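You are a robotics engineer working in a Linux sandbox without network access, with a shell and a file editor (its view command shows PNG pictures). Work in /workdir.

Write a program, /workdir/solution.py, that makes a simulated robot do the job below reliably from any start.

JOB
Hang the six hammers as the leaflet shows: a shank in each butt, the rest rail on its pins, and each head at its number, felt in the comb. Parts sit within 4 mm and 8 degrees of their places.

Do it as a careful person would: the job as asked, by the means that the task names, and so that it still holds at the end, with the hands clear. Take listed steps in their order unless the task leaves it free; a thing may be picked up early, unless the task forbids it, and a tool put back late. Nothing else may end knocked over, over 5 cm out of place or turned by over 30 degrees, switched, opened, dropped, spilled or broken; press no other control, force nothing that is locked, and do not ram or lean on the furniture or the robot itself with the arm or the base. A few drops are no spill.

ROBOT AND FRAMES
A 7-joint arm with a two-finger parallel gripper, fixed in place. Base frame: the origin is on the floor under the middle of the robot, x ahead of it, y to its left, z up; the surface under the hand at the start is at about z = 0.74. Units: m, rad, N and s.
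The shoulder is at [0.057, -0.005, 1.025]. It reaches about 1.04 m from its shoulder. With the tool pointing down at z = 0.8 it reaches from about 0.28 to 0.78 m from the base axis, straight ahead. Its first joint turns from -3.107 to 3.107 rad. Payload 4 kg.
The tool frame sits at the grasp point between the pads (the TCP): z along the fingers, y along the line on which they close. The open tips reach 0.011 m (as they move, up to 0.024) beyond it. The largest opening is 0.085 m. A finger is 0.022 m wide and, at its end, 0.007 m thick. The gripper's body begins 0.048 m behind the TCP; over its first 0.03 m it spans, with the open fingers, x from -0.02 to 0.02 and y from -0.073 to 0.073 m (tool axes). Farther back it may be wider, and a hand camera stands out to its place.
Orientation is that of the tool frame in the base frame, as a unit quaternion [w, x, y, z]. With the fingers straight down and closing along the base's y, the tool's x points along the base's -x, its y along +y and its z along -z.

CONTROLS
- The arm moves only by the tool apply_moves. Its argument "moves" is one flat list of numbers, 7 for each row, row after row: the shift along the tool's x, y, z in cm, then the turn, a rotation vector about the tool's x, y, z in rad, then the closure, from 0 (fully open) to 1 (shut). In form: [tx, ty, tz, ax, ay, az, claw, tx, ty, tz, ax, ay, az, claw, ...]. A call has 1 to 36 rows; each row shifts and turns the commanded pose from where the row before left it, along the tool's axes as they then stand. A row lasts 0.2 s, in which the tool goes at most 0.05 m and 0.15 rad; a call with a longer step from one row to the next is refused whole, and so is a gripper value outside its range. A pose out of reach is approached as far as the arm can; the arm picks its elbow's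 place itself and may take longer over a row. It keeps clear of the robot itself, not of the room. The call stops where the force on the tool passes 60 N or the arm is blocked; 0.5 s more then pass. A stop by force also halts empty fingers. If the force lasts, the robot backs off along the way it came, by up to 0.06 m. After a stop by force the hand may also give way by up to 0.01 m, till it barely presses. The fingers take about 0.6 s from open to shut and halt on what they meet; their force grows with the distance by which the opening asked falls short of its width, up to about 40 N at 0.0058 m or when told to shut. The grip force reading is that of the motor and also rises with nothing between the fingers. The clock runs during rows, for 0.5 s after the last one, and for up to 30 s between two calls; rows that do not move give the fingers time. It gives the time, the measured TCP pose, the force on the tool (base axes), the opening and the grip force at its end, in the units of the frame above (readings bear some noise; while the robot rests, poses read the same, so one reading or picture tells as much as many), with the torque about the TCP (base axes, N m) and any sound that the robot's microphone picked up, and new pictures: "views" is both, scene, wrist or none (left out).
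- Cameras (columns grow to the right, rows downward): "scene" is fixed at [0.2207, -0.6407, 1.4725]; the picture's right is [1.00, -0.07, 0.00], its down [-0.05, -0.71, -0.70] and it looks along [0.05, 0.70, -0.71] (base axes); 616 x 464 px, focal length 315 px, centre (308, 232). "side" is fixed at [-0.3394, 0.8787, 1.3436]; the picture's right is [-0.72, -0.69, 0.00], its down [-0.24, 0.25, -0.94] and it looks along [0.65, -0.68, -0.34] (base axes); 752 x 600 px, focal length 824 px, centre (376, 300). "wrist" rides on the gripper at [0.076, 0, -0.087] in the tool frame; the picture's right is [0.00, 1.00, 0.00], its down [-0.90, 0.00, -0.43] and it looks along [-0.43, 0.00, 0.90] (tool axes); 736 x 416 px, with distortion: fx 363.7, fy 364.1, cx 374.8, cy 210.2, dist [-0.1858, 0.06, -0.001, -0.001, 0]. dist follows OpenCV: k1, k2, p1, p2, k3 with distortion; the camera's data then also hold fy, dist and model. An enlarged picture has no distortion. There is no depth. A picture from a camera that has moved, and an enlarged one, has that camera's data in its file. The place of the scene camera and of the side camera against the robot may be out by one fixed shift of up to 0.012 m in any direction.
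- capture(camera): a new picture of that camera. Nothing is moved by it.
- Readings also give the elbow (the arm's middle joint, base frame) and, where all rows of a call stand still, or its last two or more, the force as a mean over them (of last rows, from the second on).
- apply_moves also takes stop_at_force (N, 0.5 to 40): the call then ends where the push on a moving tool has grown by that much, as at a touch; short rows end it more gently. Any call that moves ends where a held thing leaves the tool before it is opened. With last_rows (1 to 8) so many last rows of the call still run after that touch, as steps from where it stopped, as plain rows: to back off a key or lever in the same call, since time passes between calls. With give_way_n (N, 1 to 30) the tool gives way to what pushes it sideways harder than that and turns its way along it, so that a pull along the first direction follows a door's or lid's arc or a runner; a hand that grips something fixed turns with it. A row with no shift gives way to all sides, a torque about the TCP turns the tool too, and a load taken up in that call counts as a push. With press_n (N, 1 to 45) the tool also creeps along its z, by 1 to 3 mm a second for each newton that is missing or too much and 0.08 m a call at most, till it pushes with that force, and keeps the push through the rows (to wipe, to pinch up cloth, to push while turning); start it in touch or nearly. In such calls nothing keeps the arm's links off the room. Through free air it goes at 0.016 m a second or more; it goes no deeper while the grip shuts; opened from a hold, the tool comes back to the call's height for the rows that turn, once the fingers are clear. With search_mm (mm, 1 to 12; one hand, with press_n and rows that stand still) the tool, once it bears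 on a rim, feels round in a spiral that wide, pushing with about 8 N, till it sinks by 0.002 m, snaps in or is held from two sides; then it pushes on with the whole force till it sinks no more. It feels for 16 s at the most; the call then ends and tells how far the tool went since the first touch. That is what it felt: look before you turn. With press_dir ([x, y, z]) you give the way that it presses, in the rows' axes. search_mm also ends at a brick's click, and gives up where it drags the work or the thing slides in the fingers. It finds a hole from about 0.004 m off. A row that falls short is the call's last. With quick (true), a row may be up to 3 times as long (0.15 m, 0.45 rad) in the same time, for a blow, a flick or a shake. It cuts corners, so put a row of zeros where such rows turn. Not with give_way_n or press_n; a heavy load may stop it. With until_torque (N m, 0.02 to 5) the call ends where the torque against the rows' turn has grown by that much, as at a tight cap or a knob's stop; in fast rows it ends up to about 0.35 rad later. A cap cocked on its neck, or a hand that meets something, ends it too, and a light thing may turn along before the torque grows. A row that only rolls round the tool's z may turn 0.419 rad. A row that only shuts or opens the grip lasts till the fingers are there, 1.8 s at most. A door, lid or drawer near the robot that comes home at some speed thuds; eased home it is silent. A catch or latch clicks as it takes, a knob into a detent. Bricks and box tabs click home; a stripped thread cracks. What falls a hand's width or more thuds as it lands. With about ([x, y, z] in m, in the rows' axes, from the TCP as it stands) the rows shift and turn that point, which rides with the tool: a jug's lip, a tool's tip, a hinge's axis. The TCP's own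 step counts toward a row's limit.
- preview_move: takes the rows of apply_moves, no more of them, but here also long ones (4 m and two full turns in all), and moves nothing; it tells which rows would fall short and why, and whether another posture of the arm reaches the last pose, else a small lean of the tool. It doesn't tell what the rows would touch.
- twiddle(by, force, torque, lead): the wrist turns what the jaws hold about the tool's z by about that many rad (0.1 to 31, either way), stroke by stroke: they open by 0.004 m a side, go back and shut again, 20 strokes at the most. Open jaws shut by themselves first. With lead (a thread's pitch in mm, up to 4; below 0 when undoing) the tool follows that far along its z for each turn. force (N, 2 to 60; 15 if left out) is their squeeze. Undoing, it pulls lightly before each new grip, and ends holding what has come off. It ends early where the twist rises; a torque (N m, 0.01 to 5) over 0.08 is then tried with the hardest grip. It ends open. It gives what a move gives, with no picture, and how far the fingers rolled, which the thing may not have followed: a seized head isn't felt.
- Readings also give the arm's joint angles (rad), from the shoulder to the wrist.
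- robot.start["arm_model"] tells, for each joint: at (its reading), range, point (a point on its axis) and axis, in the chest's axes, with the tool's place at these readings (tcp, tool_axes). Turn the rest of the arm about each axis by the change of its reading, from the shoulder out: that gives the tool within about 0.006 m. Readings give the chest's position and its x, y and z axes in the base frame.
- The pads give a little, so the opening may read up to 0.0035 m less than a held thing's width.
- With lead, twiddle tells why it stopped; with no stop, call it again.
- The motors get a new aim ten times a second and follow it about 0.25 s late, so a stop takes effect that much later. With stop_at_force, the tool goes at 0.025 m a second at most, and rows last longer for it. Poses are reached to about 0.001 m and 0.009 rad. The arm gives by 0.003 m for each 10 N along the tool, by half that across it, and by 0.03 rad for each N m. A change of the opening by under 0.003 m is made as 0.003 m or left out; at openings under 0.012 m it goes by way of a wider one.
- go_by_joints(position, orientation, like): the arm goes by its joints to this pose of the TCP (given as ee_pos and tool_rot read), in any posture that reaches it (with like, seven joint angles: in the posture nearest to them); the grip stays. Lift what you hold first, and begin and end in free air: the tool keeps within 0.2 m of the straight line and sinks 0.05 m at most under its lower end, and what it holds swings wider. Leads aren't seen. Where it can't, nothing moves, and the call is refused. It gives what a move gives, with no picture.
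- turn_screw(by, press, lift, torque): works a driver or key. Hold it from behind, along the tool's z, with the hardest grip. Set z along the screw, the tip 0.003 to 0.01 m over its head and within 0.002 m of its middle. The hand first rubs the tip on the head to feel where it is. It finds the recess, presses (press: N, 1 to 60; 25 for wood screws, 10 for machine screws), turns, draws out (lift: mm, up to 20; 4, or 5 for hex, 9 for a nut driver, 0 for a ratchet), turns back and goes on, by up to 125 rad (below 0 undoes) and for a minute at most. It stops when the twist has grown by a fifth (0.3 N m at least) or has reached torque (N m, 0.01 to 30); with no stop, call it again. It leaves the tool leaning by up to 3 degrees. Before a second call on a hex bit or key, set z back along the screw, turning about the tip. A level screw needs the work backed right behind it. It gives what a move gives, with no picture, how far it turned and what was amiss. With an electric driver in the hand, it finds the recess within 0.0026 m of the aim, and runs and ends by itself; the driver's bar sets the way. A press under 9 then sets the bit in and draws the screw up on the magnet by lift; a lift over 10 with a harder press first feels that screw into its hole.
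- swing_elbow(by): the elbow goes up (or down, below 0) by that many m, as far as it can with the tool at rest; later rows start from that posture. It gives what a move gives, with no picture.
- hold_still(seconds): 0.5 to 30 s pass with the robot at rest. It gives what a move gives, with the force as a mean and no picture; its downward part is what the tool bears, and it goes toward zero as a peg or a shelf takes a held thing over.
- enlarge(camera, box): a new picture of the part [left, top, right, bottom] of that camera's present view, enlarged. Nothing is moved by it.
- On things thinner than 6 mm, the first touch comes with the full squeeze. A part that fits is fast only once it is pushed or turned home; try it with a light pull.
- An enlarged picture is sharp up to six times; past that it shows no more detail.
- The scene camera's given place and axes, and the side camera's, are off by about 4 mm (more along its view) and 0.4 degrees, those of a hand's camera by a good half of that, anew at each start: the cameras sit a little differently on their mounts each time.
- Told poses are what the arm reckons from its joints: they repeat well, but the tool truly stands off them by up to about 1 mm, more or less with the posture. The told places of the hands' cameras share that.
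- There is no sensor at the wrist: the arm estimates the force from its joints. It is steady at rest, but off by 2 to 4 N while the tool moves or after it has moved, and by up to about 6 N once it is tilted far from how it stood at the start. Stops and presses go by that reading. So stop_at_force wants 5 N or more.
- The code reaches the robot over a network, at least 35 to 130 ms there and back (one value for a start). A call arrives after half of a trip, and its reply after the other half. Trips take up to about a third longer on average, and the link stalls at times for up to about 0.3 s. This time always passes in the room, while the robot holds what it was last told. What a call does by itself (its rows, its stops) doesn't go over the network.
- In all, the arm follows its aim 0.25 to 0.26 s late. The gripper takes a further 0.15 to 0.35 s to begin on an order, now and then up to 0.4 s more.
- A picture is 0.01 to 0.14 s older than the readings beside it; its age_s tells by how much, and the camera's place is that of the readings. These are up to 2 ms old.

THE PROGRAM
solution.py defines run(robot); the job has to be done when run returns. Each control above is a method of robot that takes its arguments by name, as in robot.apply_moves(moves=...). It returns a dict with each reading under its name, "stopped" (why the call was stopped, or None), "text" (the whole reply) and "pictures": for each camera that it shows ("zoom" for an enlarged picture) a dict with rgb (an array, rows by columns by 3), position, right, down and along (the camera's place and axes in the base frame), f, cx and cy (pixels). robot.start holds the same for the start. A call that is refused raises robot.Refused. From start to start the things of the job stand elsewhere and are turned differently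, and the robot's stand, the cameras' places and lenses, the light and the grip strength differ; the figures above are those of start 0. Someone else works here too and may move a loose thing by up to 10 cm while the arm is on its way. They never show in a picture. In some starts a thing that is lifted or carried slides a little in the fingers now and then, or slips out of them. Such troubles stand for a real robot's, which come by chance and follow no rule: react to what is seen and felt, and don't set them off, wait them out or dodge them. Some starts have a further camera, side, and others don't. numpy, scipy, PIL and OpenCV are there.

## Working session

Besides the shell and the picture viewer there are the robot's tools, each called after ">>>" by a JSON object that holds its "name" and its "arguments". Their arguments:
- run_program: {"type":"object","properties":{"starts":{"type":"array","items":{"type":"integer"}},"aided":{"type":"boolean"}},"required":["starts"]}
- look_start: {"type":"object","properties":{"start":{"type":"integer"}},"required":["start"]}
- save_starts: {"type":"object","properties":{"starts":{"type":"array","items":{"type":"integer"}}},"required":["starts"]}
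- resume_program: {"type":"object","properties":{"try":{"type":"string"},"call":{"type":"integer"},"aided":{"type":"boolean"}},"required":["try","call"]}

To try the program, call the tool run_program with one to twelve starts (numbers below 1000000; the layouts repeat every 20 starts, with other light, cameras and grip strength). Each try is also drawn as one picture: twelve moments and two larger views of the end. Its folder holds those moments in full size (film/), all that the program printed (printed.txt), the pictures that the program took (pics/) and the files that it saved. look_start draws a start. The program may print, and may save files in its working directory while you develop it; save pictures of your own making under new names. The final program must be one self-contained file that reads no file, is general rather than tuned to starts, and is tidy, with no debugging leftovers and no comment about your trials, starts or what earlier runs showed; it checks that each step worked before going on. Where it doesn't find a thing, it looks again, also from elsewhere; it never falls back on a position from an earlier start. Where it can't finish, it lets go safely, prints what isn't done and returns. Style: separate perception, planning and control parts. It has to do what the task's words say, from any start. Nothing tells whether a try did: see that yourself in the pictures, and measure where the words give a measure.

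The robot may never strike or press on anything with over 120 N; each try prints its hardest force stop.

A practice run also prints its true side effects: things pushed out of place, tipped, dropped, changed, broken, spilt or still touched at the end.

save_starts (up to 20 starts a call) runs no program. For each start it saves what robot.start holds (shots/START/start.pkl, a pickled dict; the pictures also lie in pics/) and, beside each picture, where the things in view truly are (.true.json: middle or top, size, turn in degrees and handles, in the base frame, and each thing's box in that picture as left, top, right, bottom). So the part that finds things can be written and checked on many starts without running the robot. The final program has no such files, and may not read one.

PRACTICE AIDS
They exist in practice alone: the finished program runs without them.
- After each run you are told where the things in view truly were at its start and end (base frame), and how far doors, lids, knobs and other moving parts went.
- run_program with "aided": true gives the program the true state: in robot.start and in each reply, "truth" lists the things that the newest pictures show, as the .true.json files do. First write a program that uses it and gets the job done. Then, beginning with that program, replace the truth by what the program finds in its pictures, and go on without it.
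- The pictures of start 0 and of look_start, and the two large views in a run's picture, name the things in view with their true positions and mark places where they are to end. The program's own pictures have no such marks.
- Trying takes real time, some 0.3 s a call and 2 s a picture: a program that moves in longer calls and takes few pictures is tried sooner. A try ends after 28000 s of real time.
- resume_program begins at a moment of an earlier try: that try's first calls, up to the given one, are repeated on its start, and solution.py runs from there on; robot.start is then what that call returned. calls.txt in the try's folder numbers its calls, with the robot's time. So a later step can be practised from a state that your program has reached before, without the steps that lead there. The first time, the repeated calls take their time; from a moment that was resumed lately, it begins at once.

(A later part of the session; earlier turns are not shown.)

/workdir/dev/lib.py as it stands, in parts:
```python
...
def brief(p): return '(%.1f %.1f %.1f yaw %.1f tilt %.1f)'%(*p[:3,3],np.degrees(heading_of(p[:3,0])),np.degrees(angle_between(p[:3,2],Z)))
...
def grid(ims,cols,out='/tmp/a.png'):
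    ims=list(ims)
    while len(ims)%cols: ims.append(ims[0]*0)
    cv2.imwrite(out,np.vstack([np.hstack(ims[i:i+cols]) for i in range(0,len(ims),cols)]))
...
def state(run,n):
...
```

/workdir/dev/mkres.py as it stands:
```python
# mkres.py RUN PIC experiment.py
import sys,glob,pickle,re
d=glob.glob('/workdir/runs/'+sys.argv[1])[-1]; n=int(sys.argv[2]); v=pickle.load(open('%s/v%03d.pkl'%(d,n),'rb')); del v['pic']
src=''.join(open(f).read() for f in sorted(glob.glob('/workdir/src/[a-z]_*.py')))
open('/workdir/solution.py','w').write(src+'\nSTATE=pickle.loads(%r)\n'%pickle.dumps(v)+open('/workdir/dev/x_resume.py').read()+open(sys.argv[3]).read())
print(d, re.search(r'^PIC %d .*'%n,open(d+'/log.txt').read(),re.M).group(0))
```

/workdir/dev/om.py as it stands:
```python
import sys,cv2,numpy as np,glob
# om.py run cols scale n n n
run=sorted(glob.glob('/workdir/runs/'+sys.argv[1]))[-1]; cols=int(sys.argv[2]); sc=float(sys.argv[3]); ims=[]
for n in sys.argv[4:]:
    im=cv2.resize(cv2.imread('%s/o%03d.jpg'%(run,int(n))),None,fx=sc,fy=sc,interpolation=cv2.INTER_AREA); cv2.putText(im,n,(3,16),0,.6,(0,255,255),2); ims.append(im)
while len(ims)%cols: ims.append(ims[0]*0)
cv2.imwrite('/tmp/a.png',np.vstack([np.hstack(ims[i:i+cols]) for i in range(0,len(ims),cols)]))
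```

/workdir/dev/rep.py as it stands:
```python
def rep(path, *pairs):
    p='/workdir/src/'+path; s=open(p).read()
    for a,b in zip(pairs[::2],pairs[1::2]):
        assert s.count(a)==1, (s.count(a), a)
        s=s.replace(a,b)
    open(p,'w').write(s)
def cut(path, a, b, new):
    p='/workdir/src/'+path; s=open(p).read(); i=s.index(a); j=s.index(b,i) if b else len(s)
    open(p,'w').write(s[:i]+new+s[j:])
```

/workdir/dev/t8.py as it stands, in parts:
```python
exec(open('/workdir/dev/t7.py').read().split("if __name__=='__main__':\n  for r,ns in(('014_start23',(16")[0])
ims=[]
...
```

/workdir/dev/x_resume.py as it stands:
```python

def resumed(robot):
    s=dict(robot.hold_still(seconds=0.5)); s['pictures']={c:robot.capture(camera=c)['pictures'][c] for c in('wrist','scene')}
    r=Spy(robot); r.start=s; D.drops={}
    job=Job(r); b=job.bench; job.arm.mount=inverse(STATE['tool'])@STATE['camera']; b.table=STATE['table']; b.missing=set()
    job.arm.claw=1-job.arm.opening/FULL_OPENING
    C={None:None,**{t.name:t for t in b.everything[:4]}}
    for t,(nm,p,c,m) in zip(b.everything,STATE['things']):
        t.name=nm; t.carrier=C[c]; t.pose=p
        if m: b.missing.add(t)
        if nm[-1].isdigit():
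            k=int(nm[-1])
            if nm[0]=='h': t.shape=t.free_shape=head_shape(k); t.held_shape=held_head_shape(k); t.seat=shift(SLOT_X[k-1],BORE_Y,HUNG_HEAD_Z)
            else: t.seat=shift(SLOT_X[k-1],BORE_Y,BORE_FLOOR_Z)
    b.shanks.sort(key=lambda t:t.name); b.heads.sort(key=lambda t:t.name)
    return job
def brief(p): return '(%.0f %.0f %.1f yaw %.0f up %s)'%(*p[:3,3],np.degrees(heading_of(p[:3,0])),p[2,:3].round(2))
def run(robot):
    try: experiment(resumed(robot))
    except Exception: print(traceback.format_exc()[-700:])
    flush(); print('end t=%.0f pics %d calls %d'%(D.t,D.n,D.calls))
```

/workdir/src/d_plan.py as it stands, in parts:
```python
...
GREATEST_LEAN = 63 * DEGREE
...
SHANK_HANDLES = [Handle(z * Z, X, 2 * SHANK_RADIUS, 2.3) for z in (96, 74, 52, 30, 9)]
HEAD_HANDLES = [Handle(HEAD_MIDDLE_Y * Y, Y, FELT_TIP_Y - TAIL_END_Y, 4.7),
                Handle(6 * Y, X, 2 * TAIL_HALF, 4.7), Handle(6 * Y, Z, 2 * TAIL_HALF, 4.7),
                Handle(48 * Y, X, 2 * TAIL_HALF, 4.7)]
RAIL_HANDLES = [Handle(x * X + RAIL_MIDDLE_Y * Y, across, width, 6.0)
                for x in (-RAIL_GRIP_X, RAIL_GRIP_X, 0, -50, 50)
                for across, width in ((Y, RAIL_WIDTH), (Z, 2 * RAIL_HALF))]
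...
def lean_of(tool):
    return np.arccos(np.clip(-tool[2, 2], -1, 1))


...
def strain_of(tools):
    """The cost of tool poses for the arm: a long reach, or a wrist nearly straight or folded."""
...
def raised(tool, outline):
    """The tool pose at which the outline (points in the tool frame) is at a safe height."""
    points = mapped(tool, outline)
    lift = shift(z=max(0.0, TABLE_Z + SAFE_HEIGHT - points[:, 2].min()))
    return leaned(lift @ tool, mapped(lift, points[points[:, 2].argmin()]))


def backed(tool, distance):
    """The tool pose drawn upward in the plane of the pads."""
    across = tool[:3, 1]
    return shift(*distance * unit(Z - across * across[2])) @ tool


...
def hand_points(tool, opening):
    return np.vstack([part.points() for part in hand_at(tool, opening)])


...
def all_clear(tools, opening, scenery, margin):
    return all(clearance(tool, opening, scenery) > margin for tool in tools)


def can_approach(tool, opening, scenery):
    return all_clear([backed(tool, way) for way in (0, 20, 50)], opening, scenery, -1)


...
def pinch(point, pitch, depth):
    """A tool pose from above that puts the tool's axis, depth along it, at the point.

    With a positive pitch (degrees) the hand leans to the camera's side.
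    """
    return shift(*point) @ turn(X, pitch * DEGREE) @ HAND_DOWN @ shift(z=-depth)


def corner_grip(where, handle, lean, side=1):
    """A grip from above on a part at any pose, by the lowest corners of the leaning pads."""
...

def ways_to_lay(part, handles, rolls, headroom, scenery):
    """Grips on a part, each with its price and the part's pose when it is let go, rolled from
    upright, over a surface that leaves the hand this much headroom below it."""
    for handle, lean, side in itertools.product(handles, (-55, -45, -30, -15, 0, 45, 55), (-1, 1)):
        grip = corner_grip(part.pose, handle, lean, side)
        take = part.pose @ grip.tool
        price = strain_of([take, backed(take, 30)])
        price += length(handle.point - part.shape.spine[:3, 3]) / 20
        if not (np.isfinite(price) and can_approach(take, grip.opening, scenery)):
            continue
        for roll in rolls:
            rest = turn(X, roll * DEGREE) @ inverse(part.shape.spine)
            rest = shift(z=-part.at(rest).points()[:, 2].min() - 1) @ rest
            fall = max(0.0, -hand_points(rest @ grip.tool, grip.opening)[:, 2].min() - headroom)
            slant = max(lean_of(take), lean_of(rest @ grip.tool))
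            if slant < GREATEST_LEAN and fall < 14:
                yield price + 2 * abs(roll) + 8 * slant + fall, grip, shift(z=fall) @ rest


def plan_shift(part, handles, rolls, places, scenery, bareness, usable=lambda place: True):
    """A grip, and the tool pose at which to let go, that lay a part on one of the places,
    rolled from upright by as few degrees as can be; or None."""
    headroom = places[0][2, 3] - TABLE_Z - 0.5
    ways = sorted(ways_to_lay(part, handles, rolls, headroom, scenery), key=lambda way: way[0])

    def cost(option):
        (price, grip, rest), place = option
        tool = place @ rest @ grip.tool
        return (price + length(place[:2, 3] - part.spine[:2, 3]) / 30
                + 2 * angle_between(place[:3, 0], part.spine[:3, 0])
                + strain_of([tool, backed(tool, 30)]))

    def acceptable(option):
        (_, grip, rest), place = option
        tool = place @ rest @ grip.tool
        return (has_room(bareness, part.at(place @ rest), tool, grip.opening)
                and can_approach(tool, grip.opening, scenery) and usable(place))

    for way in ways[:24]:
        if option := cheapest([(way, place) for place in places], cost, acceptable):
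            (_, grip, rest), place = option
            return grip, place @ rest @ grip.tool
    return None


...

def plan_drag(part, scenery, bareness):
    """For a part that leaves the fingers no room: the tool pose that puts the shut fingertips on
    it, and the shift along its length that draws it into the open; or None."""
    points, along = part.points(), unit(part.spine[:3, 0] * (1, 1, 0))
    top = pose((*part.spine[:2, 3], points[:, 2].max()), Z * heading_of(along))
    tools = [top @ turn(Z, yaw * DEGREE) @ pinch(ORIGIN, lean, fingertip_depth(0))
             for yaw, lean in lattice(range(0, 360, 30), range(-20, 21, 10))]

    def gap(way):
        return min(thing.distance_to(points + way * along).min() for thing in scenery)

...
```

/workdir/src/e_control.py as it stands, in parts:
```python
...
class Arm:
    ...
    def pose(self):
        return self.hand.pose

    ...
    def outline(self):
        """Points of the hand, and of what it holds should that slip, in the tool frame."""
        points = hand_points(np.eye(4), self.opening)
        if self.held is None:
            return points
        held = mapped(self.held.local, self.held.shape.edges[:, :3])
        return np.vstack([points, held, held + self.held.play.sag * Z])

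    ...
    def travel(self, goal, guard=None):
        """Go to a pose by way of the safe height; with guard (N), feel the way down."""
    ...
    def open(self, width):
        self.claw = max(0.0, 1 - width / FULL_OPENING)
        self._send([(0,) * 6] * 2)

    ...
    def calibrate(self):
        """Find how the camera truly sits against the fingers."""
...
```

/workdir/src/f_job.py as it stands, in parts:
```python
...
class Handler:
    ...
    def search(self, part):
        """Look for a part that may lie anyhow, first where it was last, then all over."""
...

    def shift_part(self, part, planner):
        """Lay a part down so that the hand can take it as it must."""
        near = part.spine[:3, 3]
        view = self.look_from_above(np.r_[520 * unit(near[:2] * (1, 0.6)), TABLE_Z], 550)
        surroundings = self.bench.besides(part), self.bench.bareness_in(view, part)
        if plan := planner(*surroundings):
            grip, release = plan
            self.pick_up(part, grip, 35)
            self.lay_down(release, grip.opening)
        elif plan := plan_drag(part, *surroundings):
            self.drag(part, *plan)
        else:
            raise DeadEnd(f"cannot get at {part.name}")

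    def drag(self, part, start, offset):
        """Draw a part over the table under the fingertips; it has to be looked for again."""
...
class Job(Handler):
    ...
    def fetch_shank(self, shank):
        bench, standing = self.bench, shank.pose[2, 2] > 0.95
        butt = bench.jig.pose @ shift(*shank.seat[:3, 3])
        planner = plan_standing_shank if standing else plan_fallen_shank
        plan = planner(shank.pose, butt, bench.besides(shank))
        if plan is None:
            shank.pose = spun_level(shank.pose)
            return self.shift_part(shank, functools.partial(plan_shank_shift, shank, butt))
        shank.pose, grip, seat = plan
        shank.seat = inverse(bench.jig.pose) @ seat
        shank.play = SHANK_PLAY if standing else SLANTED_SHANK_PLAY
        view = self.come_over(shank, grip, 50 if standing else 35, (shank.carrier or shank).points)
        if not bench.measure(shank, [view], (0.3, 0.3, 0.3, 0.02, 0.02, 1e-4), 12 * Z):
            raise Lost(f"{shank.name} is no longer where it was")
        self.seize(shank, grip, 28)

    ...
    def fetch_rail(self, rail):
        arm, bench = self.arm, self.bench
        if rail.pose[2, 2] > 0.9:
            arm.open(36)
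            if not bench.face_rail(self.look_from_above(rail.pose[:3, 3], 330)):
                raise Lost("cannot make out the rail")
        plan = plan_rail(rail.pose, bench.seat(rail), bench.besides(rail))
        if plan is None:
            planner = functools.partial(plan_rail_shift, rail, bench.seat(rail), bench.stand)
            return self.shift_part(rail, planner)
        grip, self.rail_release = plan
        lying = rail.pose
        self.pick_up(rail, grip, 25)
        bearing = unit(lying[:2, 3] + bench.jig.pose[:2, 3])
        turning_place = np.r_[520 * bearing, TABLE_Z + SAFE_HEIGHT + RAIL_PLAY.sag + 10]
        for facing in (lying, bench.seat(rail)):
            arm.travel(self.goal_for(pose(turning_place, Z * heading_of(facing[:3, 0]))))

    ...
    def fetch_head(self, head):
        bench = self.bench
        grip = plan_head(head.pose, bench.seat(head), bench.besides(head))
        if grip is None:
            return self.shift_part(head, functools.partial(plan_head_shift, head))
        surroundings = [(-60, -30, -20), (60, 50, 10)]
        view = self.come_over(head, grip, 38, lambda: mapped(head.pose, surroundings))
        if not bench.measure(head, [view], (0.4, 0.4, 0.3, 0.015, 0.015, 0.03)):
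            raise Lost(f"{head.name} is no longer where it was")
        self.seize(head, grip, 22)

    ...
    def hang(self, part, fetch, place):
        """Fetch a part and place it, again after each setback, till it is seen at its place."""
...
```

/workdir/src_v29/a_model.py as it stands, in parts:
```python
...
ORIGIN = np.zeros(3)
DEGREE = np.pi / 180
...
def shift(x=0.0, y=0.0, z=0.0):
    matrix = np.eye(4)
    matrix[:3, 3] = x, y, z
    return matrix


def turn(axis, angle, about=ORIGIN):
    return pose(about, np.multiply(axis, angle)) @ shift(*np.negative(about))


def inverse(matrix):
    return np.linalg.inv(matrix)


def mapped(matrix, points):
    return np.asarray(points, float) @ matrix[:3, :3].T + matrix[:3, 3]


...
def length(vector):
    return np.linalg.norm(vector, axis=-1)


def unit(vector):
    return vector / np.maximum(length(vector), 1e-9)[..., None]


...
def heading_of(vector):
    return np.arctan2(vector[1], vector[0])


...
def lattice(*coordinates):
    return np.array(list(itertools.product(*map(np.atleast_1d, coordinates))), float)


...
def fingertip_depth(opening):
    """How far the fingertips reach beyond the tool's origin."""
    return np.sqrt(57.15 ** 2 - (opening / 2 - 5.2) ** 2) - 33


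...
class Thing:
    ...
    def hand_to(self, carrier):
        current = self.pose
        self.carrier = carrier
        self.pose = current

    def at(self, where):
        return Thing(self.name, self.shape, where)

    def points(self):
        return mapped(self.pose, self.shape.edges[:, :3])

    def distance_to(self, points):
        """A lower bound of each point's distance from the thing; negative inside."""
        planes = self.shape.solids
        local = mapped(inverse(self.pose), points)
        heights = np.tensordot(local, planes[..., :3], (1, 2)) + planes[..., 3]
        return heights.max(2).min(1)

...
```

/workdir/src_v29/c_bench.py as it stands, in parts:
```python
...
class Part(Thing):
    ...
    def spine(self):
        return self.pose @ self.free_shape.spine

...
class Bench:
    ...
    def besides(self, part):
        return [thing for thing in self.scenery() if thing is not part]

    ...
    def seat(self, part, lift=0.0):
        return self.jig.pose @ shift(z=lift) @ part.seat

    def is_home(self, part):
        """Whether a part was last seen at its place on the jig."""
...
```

```bash
cd /workdir && sed -i 's/r.uniform(-.1,1.1).clip(0,1)/np.clip(r.uniform(-.1,1.1),0,1)/' dev/t33.py && time timeout 570 python dev/t33.py 160 2
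```

```text
20 Counter({'grip': 83, 'shift': 60, 'none': 5, 'drag+drag+drag': 5, 'drag+grip': 4, 'drag+shift': 2, 'drag+drag+shift': 1}) max t 14.254804611206055
[13, 26, 46, 77, 103, 112, 113, 114, 119, 157]
real	1m34.072s
user	2m43.214s
sys	0m0.537s
```

```bash
cd /workdir && cat > dev/t34.py <<'EOF'
exec(open('/workdir/dev/t33.py').read().split("if __name__")[0])
def draw(seed):
    r=np.random.default_rng(seed); i=sorted(runs)[seed%len(runs)]; b=bench(i); k=r.integers(6); s=b.shanks[k]
    for t in b.shanks[:k]: t.hand_to(b.jig); t.local=t.seat
    a,c=s.pose[:2,3],b.seat(s)[:2,3]; s.hand_to(None); sc=b.besides(s)
    while True:
        p=a+(c-a)*np.clip(r.uniform(-.1,1.1),0,1)+r.normal(0,70,2); s.pose=pose((*p,742.8),Z*r.uniform(0,6.28))@inverse(s.shape.spine)
        if b.gap(s,s.pose)>0: break
    im=np.full((370,370,3),255,np.uint8)
    def put(pts,col):
        for q in pts: cv2.circle(im,(int(185-(q[1]-150)/2.2),int(370-(q[0]-250)/2.2)),1,col,-1)
    for t in sc: put(t.points(),(120,120,120))
    put(s.points(),(0,0,255))
    for col in ((0,160,0),(255,0,0),(255,0,255)):
        d=plan_drag(s,sc,lambda *_,unseen:1.0)
        if not d: break
        s.pose=shift(*d[1])@s.pose; put(s.points(),col)
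    cv2.putText(im,'%d L%d (%d,%d)'%(seed,i,*p),(5,360),0,.6,(0,0,0),1); return im
grid([draw(int(x)) for x in sys.argv[1:]],5)
EOF
python dev/t34.py 13 26 46 77 103 112 113 114 119 157
```

```text
(no output)
```

View /tmp/a.png

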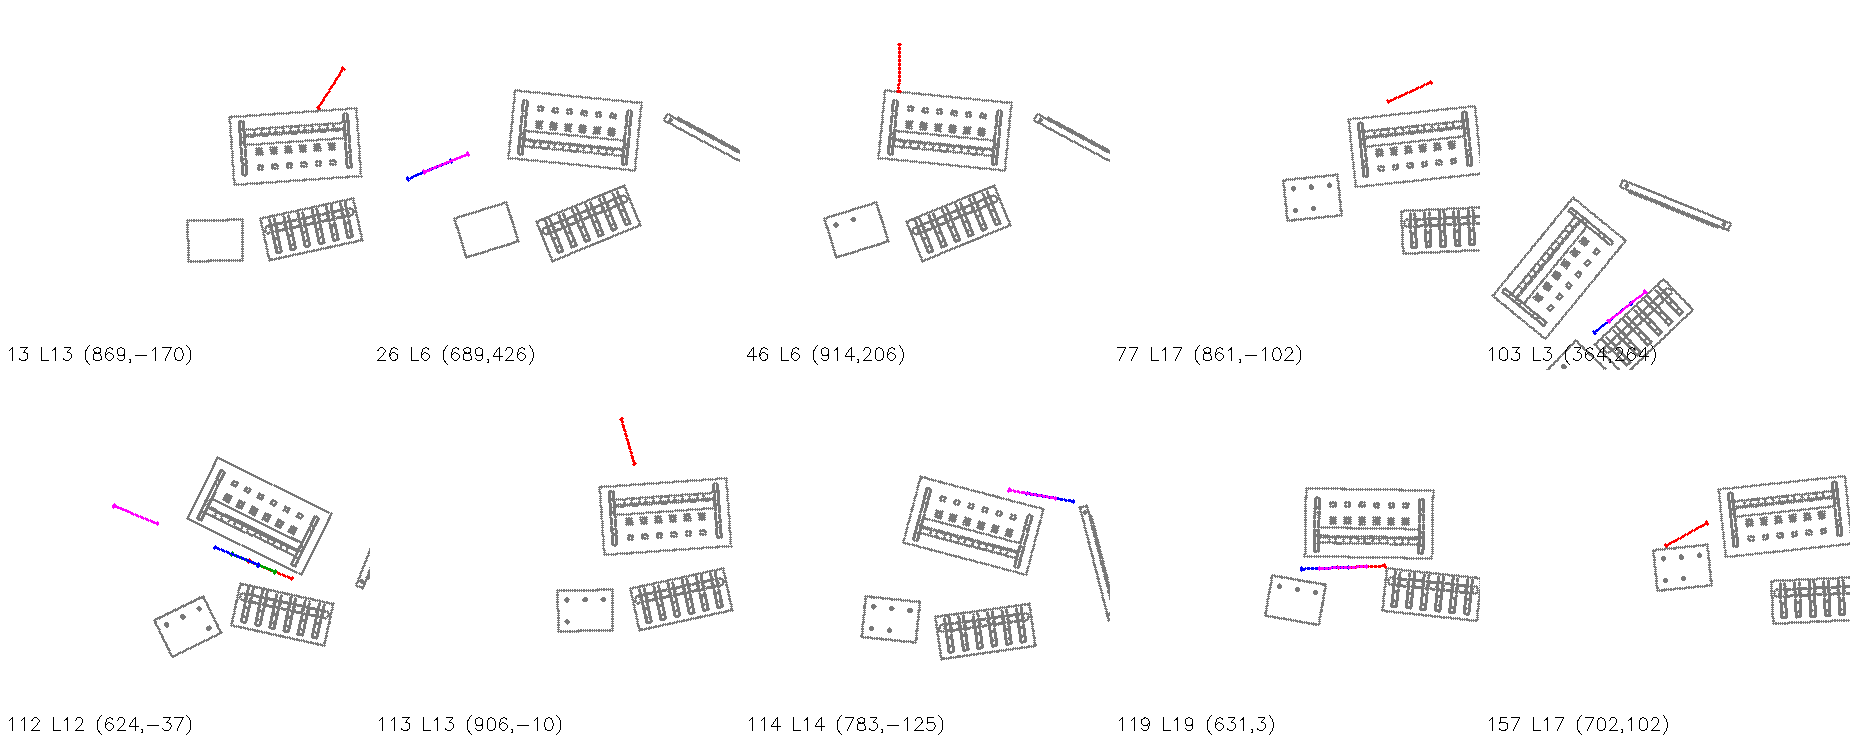

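```bash
cd /workdir && python - <<'EOF'
exec(open('dev/rep.py').read())
cut('d_plan.py','def ways_to_lay(','def plan_shift(','''def grips_on(part, handles, scenery):
    """The grips from above for which a loose part leaves room, each with its price."""
    for handle, lean, side in itertools.product(handles, (-55, -45, -30, -15, 0, 45, 55), (-1, 1)):
        grip = corner_grip(part.pose, handle, lean, side)
        take = part.pose @ grip.tool
        price = strain_of([take, backed(take, 30)])
        if np.isfinite(price) and can_approach(take, grip.opening, scenery):
            yield price + length(handle.point - part.shape.spine[:3, 3]) / 20, grip


def ways_to_lay(part, handles, rolls, headroom, scenery):
    """Grips on a part, each with its price and the part's pose when it is let go, rolled from
    upright, over a surface that leaves the hand this much headroom below it."""
    for (price, grip), roll in itertools.product(grips_on(part, handles, scenery), rolls):
        rest = turn(X, roll * DEGREE) @ inverse(part.shape.spine)
        rest = shift(z=-part.at(rest).points()[:, 2].min() - 1) @ rest
        fall = max(0.0, -hand_points(rest @ grip.tool, grip.opening)[:, 2].min() - headroom)
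        slant = max(lean_of(part.pose @ grip.tool), lean_of(rest @ grip.tool))
        if slant < GREATEST_LEAN and fall < 14:
            yield price + 2 * abs(roll) + 8 * slant + fall, grip, shift(z=fall) @ rest


''')
cut('d_plan.py','def plan_drag(',None,'''def plan_drag(part, handles, scenery, bareness):
    """For a part that leaves the fingers no room: the tool pose that puts the shut fingertips on
    it, and the shift along its length that draws it into the open; or None."""
    points, along = part.points(), unit(part.spine[:3, 0] * (1, 1, 0))
    top = pose((*part.spine[:2, 3], points[:, 2].max()), Z * heading_of(along))
    span = 0.4 * np.ptp(points @ along)

    def path(way):
        return [shift(*step * along) for step in np.linspace(0, way, abs(way) // 15 + 1)]

    def gap(step):
        return min(thing.distance_to(mapped(step, points)).min() for thing in scenery)

    def frees(way):
        drawn = part.at(path(way)[-1] @ part.pose)
        return (min(map(gap, path(way))) > -1 and bareness(drawn.points(), unseen=True) > 0.9
                and any(grips_on(drawn, handles, scenery)))

    tools = [top @ pose((x, y, 0), Z * yaw * DEGREE) @ pinch(ORIGIN, lean, fingertip_depth(0))
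             for x, y, yaw, lean in lattice((-span, 0, span), (-5, 0, 5), range(0, 360, 45),
                                            range(-20, 21, 5))]
    tools = sorted((tool for tool in tools if can_approach(tool, 0, scenery)), key=lean_of)
    ways = [way for way in range(-240, 241, 30) if way and frees(way)]
    ways.sort(key=lambda way: abs(way) / 8 - min(gap(path(way)[-1]), 60))
    for way, tool in itertools.product(ways, tools):
        poses = [step @ tool for step in path(way)]
        if np.isfinite(strain_of(poses)) and all_clear(poses, 0, scenery, -1):
            return tool, way * along
    return None
''')
rep('f_job.py','    def shift_part(self, part, planner):','    def shift_part(self, part, handles, planner):',
'plan_drag(part, *surroundings)','plan_drag(part, handles, *surroundings)',
'''            return self.shift_part(shank, functools.partial(plan_shank_shift, shank, butt))
''','''            planner = functools.partial(plan_shank_shift, shank, butt)
            return self.shift_part(shank, SHANK_HANDLES, planner)
''','self.shift_part(rail, planner)','self.shift_part(rail, RAIL_HANDLES, planner)',
'self.shift_part(head, functools','self.shift_part(head, HEAD_HANDLES, functools')
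EOF
sed -i 's/plan_drag(s,sc/plan_drag(s,SHANK_HANDLES,sc/' dev/t33.py dev/t34.py; awk 'length>100 {print FILENAME": "FNR}' src/[a-y]_*.py
cat > dev/t32.py <<'EOF'
exec(open('/workdir/dev/lib.py').read())
b=state('032_start519',8)[0]
s=b.shanks[0]; s.hand_to(None)
s.pose=pose((632,-98,743),Z*-93*DEGREE)@inverse(s.shape.spine)
t=time.time(); p=plan_drag(s,SHANK_HANDLES,b.besides(s),lambda *_,unseen:1.0); print(p and (brief(p[0]),p[1]),time.time()-t)
for w in range(-240,241,30): print(w,len(list(grips_on(s.at(shift(*w*s.spine[:3,0])@s.pose),SHANK_HANDLES,b.besides(s)))),end=' | ')
EOF
python dev/t32.py; time timeout 500 python dev/t33.py 320 2
```

```text
None 8.432606935501099
-240 5 | -210 0 | -180 0 | -150 0 | -120 0 | -90 0 | -60 0 | -30 0 | 0 0 | 30 0 | 60 0 | 90 0 | 120 0 | 150 3 | 180 3 | 210 11 | 240 18 | 20 Counter({'grip': 160, 'shift': 127, 'drag+grip': 13, 'none': 11, 'drag+shift': 9}) max t 19.92234969139099
[13, 26, 46, 77, 113, 114, 119, 164, 261, 269, 277]
real	3m24.949s
user	6m36.282s
sys	0m1.340s
```

```bash
cd /workdir && cat > dev/x_819.py <<'EOF'
def experiment(job):
    b=job.bench; s=b.shanks[0]
    job.arm.travel(raised(job.arm.pose, job.arm.outline())); job.arm.open(40); print('cal',job.arm.calibrate())
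    b.missing.add(s); s.hand_to(None); s.pose=shift(632,-98,743); job.search(s); print('found',brief(s.spine))
    global grips_on
    old=grips_on; y0=s.spine[1,3]
    grips_on=lambda part,h,sc: [1] if 100<y0-(part.pose@s.shape.spine)[1,3]<130 else []
    plan=plan_drag(s,SHANK_HANDLES,b.besides(s),lambda *_,unseen:1.0); grips_on=old
    print(plan and (brief(plan[0]),plan[1]))
    if plan:
        job.drag(s,*plan); print('expected',brief(s.spine))
    job.hang(s,job.fetch_shank,job.place_shank); print('home',b.is_home(s))
EOF
python dev/mkres.py 032_start519 8 dev/x_819.py
```

```text
/workdir/runs/032_start519 PIC 8 f=450 t=20 call 15
```

>>> {"name": "resume_program", "arguments": {"try": "040_start819", "call": 54}}

```text
start 819: the program ran to its end; ended at 264 s after 58 calls; force stops 0; side effects: none; picture: runs/041_start819/film.png
truly, at the start (base frame, m): hammer jig middle [0.727, -0.014, 0.828], turned 89.0 degrees; hammer shank middle [0.542, 0.192, 0.802], turned -100.0 degrees; felt hammer head middle [0.579, -0.104, 0.779], turned -96.0 degrees; hammer shank middle [0.589, 0.184, 0.802], turned -100.0 degrees; felt hammer head middle [0.565, -0.231, 0.779], turned -96.0 degrees; hammer shank middle [0.535, 0.153, 0.802], turned -100.0 degrees; felt hammer head middle [0.572, -0.168, 0.779], turned -96.0 degrees; hammer shank middle [0.582, 0.145, 0.802], turned -100.0 degrees; felt hammer head middle [0.583, -0.072, 0.779], turned -96.0 degrees; hammer shank middle [0.528, 0.113, 0.802], turned -100.0 degrees; felt hammer head middle [0.569, -0.2, 0.779], turned -96.0 degrees; hammer shank middle [0.575, 0.105, 0.802], turned -100.0 degrees; felt hammer head middle [0.576, -0.136, 0.779], turned -96.0 degrees; hammer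 rest rail middle [0.725, -0.307, 0.748], turned -176.0 degrees; shank stand middle [0.559, 0.149, 0.755], turned -100.0 degrees; head rack middle [0.57, -0.151, 0.761], turned -96.0 degrees
truly, at the end (base frame, m): hammer jig middle [0.727, -0.014, 0.828], turned 89.0 degrees; hammer shank middle [0.542, 0.192, 0.802], turned -100.0 degrees; felt hammer head middle [0.579, -0.105, 0.779], turned -96.0 degrees; hammer shank middle [0.589, 0.183, 0.802], turned -100.0 degrees; felt hammer head middle [0.564, -0.232, 0.779], turned -96.0 degrees; hammer shank middle [0.535, 0.152, 0.802], turned -100.0 degrees; felt hammer head middle [0.571, -0.168, 0.779], turned -97.0 degrees; hammer shank middle [0.582, 0.144, 0.802], turned -100.0 degrees; felt hammer head middle [0.582, -0.073, 0.779], turned -96.0 degrees; hammer shank middle [0.637, -0.101, 0.743], turned 169.0 degrees; felt hammer head middle [0.568, -0.2, 0.779], turned -96.0 degrees; hammer shank middle [0.575, 0.105, 0.802], turned -100.0 degrees; felt hammer head middle [0.575, -0.136, 0.779], turned -96.0 degrees; hammer rest rail middle [0.725, -0.307, 0.748], turned -176.0 degrees
cal True
found (631 -98 742.8 yaw 87 up [0.  0.2 1. ])
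('(633 -146 768.6 yaw 87 up [ 0.3  0.  -1. ])', array([  -6.4, -119.8,   -0. ]))
expected (624 -218 742.8 yaw 87 up [0.  0.2 1. ])
t=264 pic 22 call 55 setback: cannot get at shank 1
in experiment
    job.hang(s,job.fetch_shank,job.place_shank); print('home',b.is_home(s))
    ~~~~~~~~^^^^^^^^^^^^^^^^^^^^^^^^^^^^^^^^^^^
  File "solution.py", line 2111, in hang
    fetch(part)
    ~~~~~^^^^^^
  File "solution.py", line 2229, in g
    try: return f(s,*a,**k)
                ~^^^^^^^^^^
  File "solution.py", line 1952, in fetch_shank
    return self.shift_part(shank, SHANK_HANDLES, planner)
           ~~~~~~~~~~~~~~~^^^^^^^^^^^^^^^^^^^^^^^^^^^^^^^
  File "solution.py", line 2229, in g
    try: return f(s,*a,**k)
                ~^^^^^^^^^^
  File "solution.py", line 1896, in shift_part
    raise DeadEnd(f"cannot get at {part.name}")
<run_path>.DeadEnd: cannot get at shank 1

end t=264 pics 22 calls 55
```

```bash
cd /workdir && grep -v -E "fit |loose|colour" runs/041_start819/log.txt | grep -A12 -m1 PINNED | cut -c1-190; python dev/om.py 041_start819 3 0.84 9 10 11 19 20 21
```

```text
   PINNED True
  mv 2   [652.   -7.  970.3] F [-0.1  2.8  0.1] op 0.0 S695 e0.1 q 0.15 0.95 -0.02 0.67 0.36 1.77 2.54   
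  mv 12   [ 633.6 -146.2  966. ] F [2.2 0.3 0.3] op 0.0 S658 e0.1 q -0.40 0.81 -0.05 0.93 -0.22 1.49 1.91   
  mv 6 g [ 633.  -145.5  780.6] F [-0.2  1.8  1.2] op 0.0 S612 e0.1 q -0.41 0.99 -0.06 1.19 -0.23 1.06 2.02   
  mv 3 g [ 633.2 -145.5  774.9] F [1.2 1.5 2.2] op 0.0 S615 e0.1 q -0.40 1.00 -0.05 1.17 -0.23 1.07 2.01   
  mv 5 g [ 633.9 -146.4  770.3] F [1.2 1.3 4.4] op 0.0 S614 e0.1 q -0.41 1.01 -0.06 1.18 -0.23 1.05 2.02   
  mv 20   [ 630.5 -257.8  765.3] F [ 2.1  7.1 13.3] op 0.0 S660 e0.1 q -0.57 1.13 -0.06 0.92 -0.20 1.23 2.14   
  mv 7 g [ 626.9 -262.2  782.2] F [0.3 2.1 1.4] op 0.0 S661 e0.1 q -0.57 1.10 -0.06 0.92 -0.19 1.25 2.13   
== search shank 1
  mv 7   [ 626.4 -261.7  965.8] F [0.6 0.1 0.5] op 0.0 S700 e0.1 q -0.57 0.96 -0.08 0.63 -0.17 1.68 2.03   
  mv 2   [ 626.4 -261.8  965.7] F [0.6 0.  0.6] op 85.2 S700 e0.1 q -0.57 0.96 -0.08 0.62 -0.17 1.68 2.03   
== find 
  mv 14   [ 618.   -12.4 1169.8] F [-0.4  1.5  1.6] op 85.2 S706 e0.3 q -0.12 0.65 -0.34 0.55 0.22 1.90 3.06   
```

View /tmp/a.png

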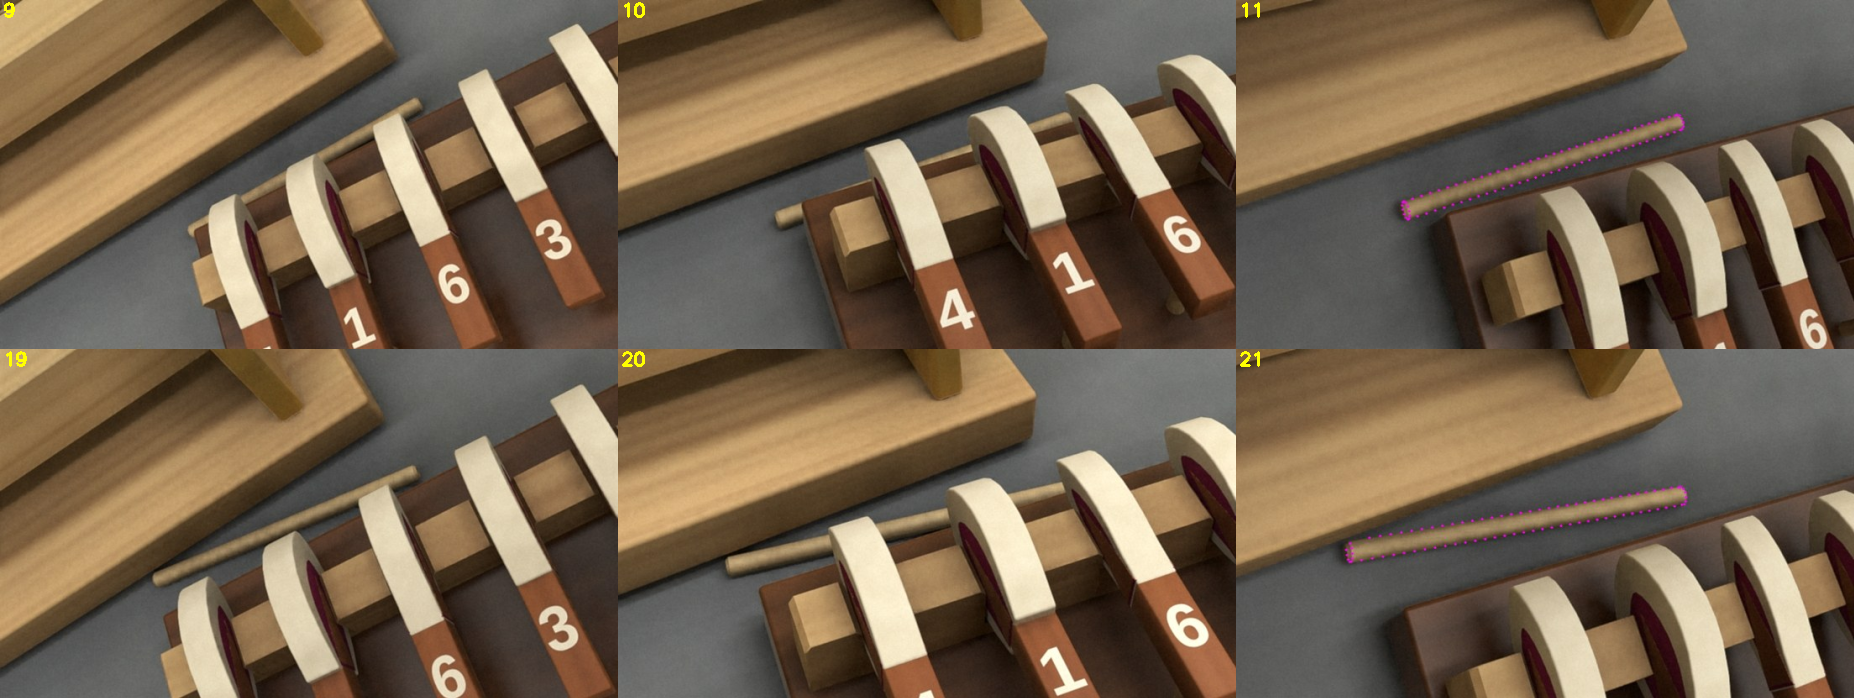

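```bash
cd /workdir; ls; ls dev src src_v29; diff -r src src_v29 | head -300
```

```text
__pycache__
dev
pics
runs
shots
solution.py
src
src_v17
src_v26
src_v27
src_v28
src_v29
start0
dev:
ba.py
base.py
build.sh
col.py
e1.py
e2.py
e3.py
e4.py
e5.py
e6.py
e7.py
e8.py
ff.py
final_v27.py
final_v28.py
final_v29.py
fj.py
fr.py
lib.py
mkres.py
mont.py
om.py
ortho.py
pm.py
rep.py
slides.py
stats.py
stats2.py
t1.py
t10.py
t11.py
t12.py
t13.py
t14.py
t15.py
t16.py
t17.py
t18.py
t19.py
t2.py
t20.py
t21.py
t22.py
t23.py
t24.py
t25.py
t26.py
t3.py
t30.py
t31.py
t32.py
t33.py
t34.py
t4.py
t5.py
t6.py
t7.py
t8.py
t9.py
vm.py
wf.py
x_306.py
x_512.py
x_617.py
x_819.py
x_drop.py
x_elbow.py
x_resume.py
x_shanks.py
x_wrist.py

src:
a_model.py
b_vision.py
c_bench.py
d_plan.py
e_control.py
f_job.py
z_debug.py

src_v29:
a_model.py
b_vision.py
c_bench.py
d_plan.py
e_control.py
f_job.py
z_debug.py
diff -r src/d_plan.py src_v29/d_plan.py
332,333c332,334
< def grips_on(part, handles, scenery):
<     """The grips from above for which a loose part leaves room, each with its price."""
---
> def ways_to_lay(part, handles, rolls, headroom, scenery):
>     """Grips on a part, each with its price and the part's pose when it is let go, rolled from
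>     upright, over a surface that leaves the hand this much headroom below it."""
338,351c339,348
<         if np.isfinite(price) and can_approach(take, grip.opening, scenery):
<             yield price + length(handle.point - part.shape.spine[:3, 3]) / 20, grip
< 
< 
< def ways_to_lay(part, handles, rolls, headroom, scenery):
<     """Grips on a part, each with its price and the part's pose when it is let go, rolled from
<     upright, over a surface that leaves the hand this much headroom below it."""
<     for (price, grip), roll in itertools.product(grips_on(part, handles, scenery), rolls):
<         rest = turn(X, roll * DEGREE) @ inverse(part.shape.spine)
<         rest = shift(z=-part.at(rest).points()[:, 2].min() - 1) @ rest
<         fall = max(0.0, -hand_points(rest @ grip.tool, grip.opening)[:, 2].min() - headroom)
<         slant = max(lean_of(part.pose @ grip.tool), lean_of(rest @ grip.tool))
<         if slant < GREATEST_LEAN and fall < 14:
<             yield price + 2 * abs(roll) + 8 * slant + fall, grip, shift(z=fall) @ rest
---
>         price += length(handle.point - part.shape.spine[:3, 3]) / 20
>         if not (np.isfinite(price) and can_approach(take, grip.opening, scenery)):
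>             continue
>         for roll in rolls:
>             rest = turn(X, roll * DEGREE) @ inverse(part.shape.spine)
>             rest = shift(z=-part.at(rest).points()[:, 2].min() - 1) @ rest
>             fall = max(0.0, -hand_points(rest @ grip.tool, grip.opening)[:, 2].min() - headroom)
>             slant = max(lean_of(take), lean_of(rest @ grip.tool))
>             if slant < GREATEST_LEAN and fall < 14:
>                 yield price + 2 * abs(roll) + 8 * slant + fall, grip, shift(z=fall) @ rest
418,447d414
< 
< def plan_drag(part, handles, scenery, bareness):
<     """For a part that leaves the fingers no room: the tool pose that puts the shut fingertips on
<     it, and the shift along its length that draws it into the open; or None."""
<     points, along = part.points(), unit(part.spine[:3, 0] * (1, 1, 0))
<     top = pose((*part.spine[:2, 3], points[:, 2].max()), Z * heading_of(along))
<     span = 0.4 * np.ptp(points @ along)
< 
<     def path(way):
<         return [shift(*step * along) for step in np.linspace(0, way, abs(way) // 15 + 1)]
< 
<     def gap(step):
<         return min(thing.distance_to(mapped(step, points)).min() for thing in scenery)
< 
<     def frees(way):
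<         drawn = part.at(path(way)[-1] @ part.pose)
<         return (min(map(gap, path(way))) > -1 and bareness(drawn.points(), unseen=True) > 0.9
<                 and any(grips_on(drawn, handles, scenery)))
< 
<     tools = [top @ pose((x, y, 0), Z * yaw * DEGREE) @ pinch(ORIGIN, lean, fingertip_depth(0))
<              for x, y, yaw, lean in lattice((-span, 0, span), (-5, 0, 5), range(0, 360, 45),
<                                             range(-20, 21, 5))]
<     tools = sorted((tool for tool in tools if can_approach(tool, 0, scenery)), key=lean_of)
<     ways = [way for way in range(-240, 241, 30) if way and frees(way)]
<     ways.sort(key=lambda way: abs(way) / 8 - min(gap(path(way)[-1]), 60))
<     for way, tool in itertools.product(ways, tools):
<         poses = [step @ tool for step in path(way)]
<         if np.isfinite(strain_of(poses)) and all_clear(poses, 0, scenery, -1):
<             return tool, way * along
<     return None
diff -r src/e_control.py src_v29/e_control.py
64,67d63
<     def _rows(self, poses):
<         steps = [inverse(a) @ b for a, b in zip([self.pose, *poses], poses)]
<         return [(*step[:3, 3] / 10, *rotvec_of(step)) for step in steps] + [(0,) * 6]
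< 
70,75c66,68
<         return self._send(self._rows(poses), **({} if guard is None else {"stop_at_force": guard}))
< 
<     def wipe(self, offset):
<         """Move over the table with the fingertips pressed lightly on what is under them."""
<         poses = between(self.pose, shift(*offset) @ self.pose, ORIGIN, 1.6 * SLOW)
<         return self._send(self._rows([self.pose] * 4 + poses), press_n=LIGHT_TOUCH)
---
>         steps = [inverse(a) @ b for a, b in zip([self.pose, *poses], poses)]
>         rows = [(*step[:3, 3] / 10, *rotvec_of(step)) for step in steps] + [(0,) * 6]
>         return self._send(rows, **({} if guard is None else {"stop_at_force": guard}))
diff -r src/f_job.py src_v29/f_job.py
230c230
<     def shift_part(self, part, handles, planner):
---
>     def shift_part(self, part, planner):
234,241c234,235
<         surroundings = self.bench.besides(part), self.bench.bareness_in(view, part)
<         if plan := planner(*surroundings):
<             grip, release = plan
<             self.pick_up(part, grip, 35)
<             self.lay_down(release, grip.opening)
<         elif plan := plan_drag(part, handles, *surroundings):
<             self.drag(part, *plan)
<         else:
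---
>         plan = planner(self.bench.besides(part), self.bench.bareness_in(view, part))
>         if plan is None:
243,254c237,239
< 
<     def drag(self, part, start, offset):
<         """Draw a part over the table under the fingertips; it has to be looked for again."""
<         arm = self.arm
<         arm.close()
<         arm.travel(shift(z=12) @ start, TOUCH)
<         arm.settle(shift(z=6) @ start, guard=TOUCH)
<         arm.move(start, CREEP, LIGHT_TOUCH)
<         arm.wipe(offset)
<         arm.nudge(25 * Z, SLOW, TOUCH)
<         part.pose = shift(*offset) @ part.pose
<         self.bench.missing.add(part)
---
>         grip, release = plan
>         self.pick_up(part, grip, 35)
>         self.lay_down(release, grip.opening)
297,298c282
<             planner = functools.partial(plan_shank_shift, shank, butt)
<             return self.shift_part(shank, SHANK_HANDLES, planner)
---
>             return self.shift_part(shank, functools.partial(plan_shank_shift, shank, butt))
346c330
<             return self.shift_part(rail, RAIL_HANDLES, planner)
---
>             return self.shift_part(rail, planner)
392c376
<             return self.shift_part(head, HEAD_HANDLES, functools.partial(plan_head_shift, head))
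---
>             return self.shift_part(head, functools.partial(plan_head_shift, head))
```

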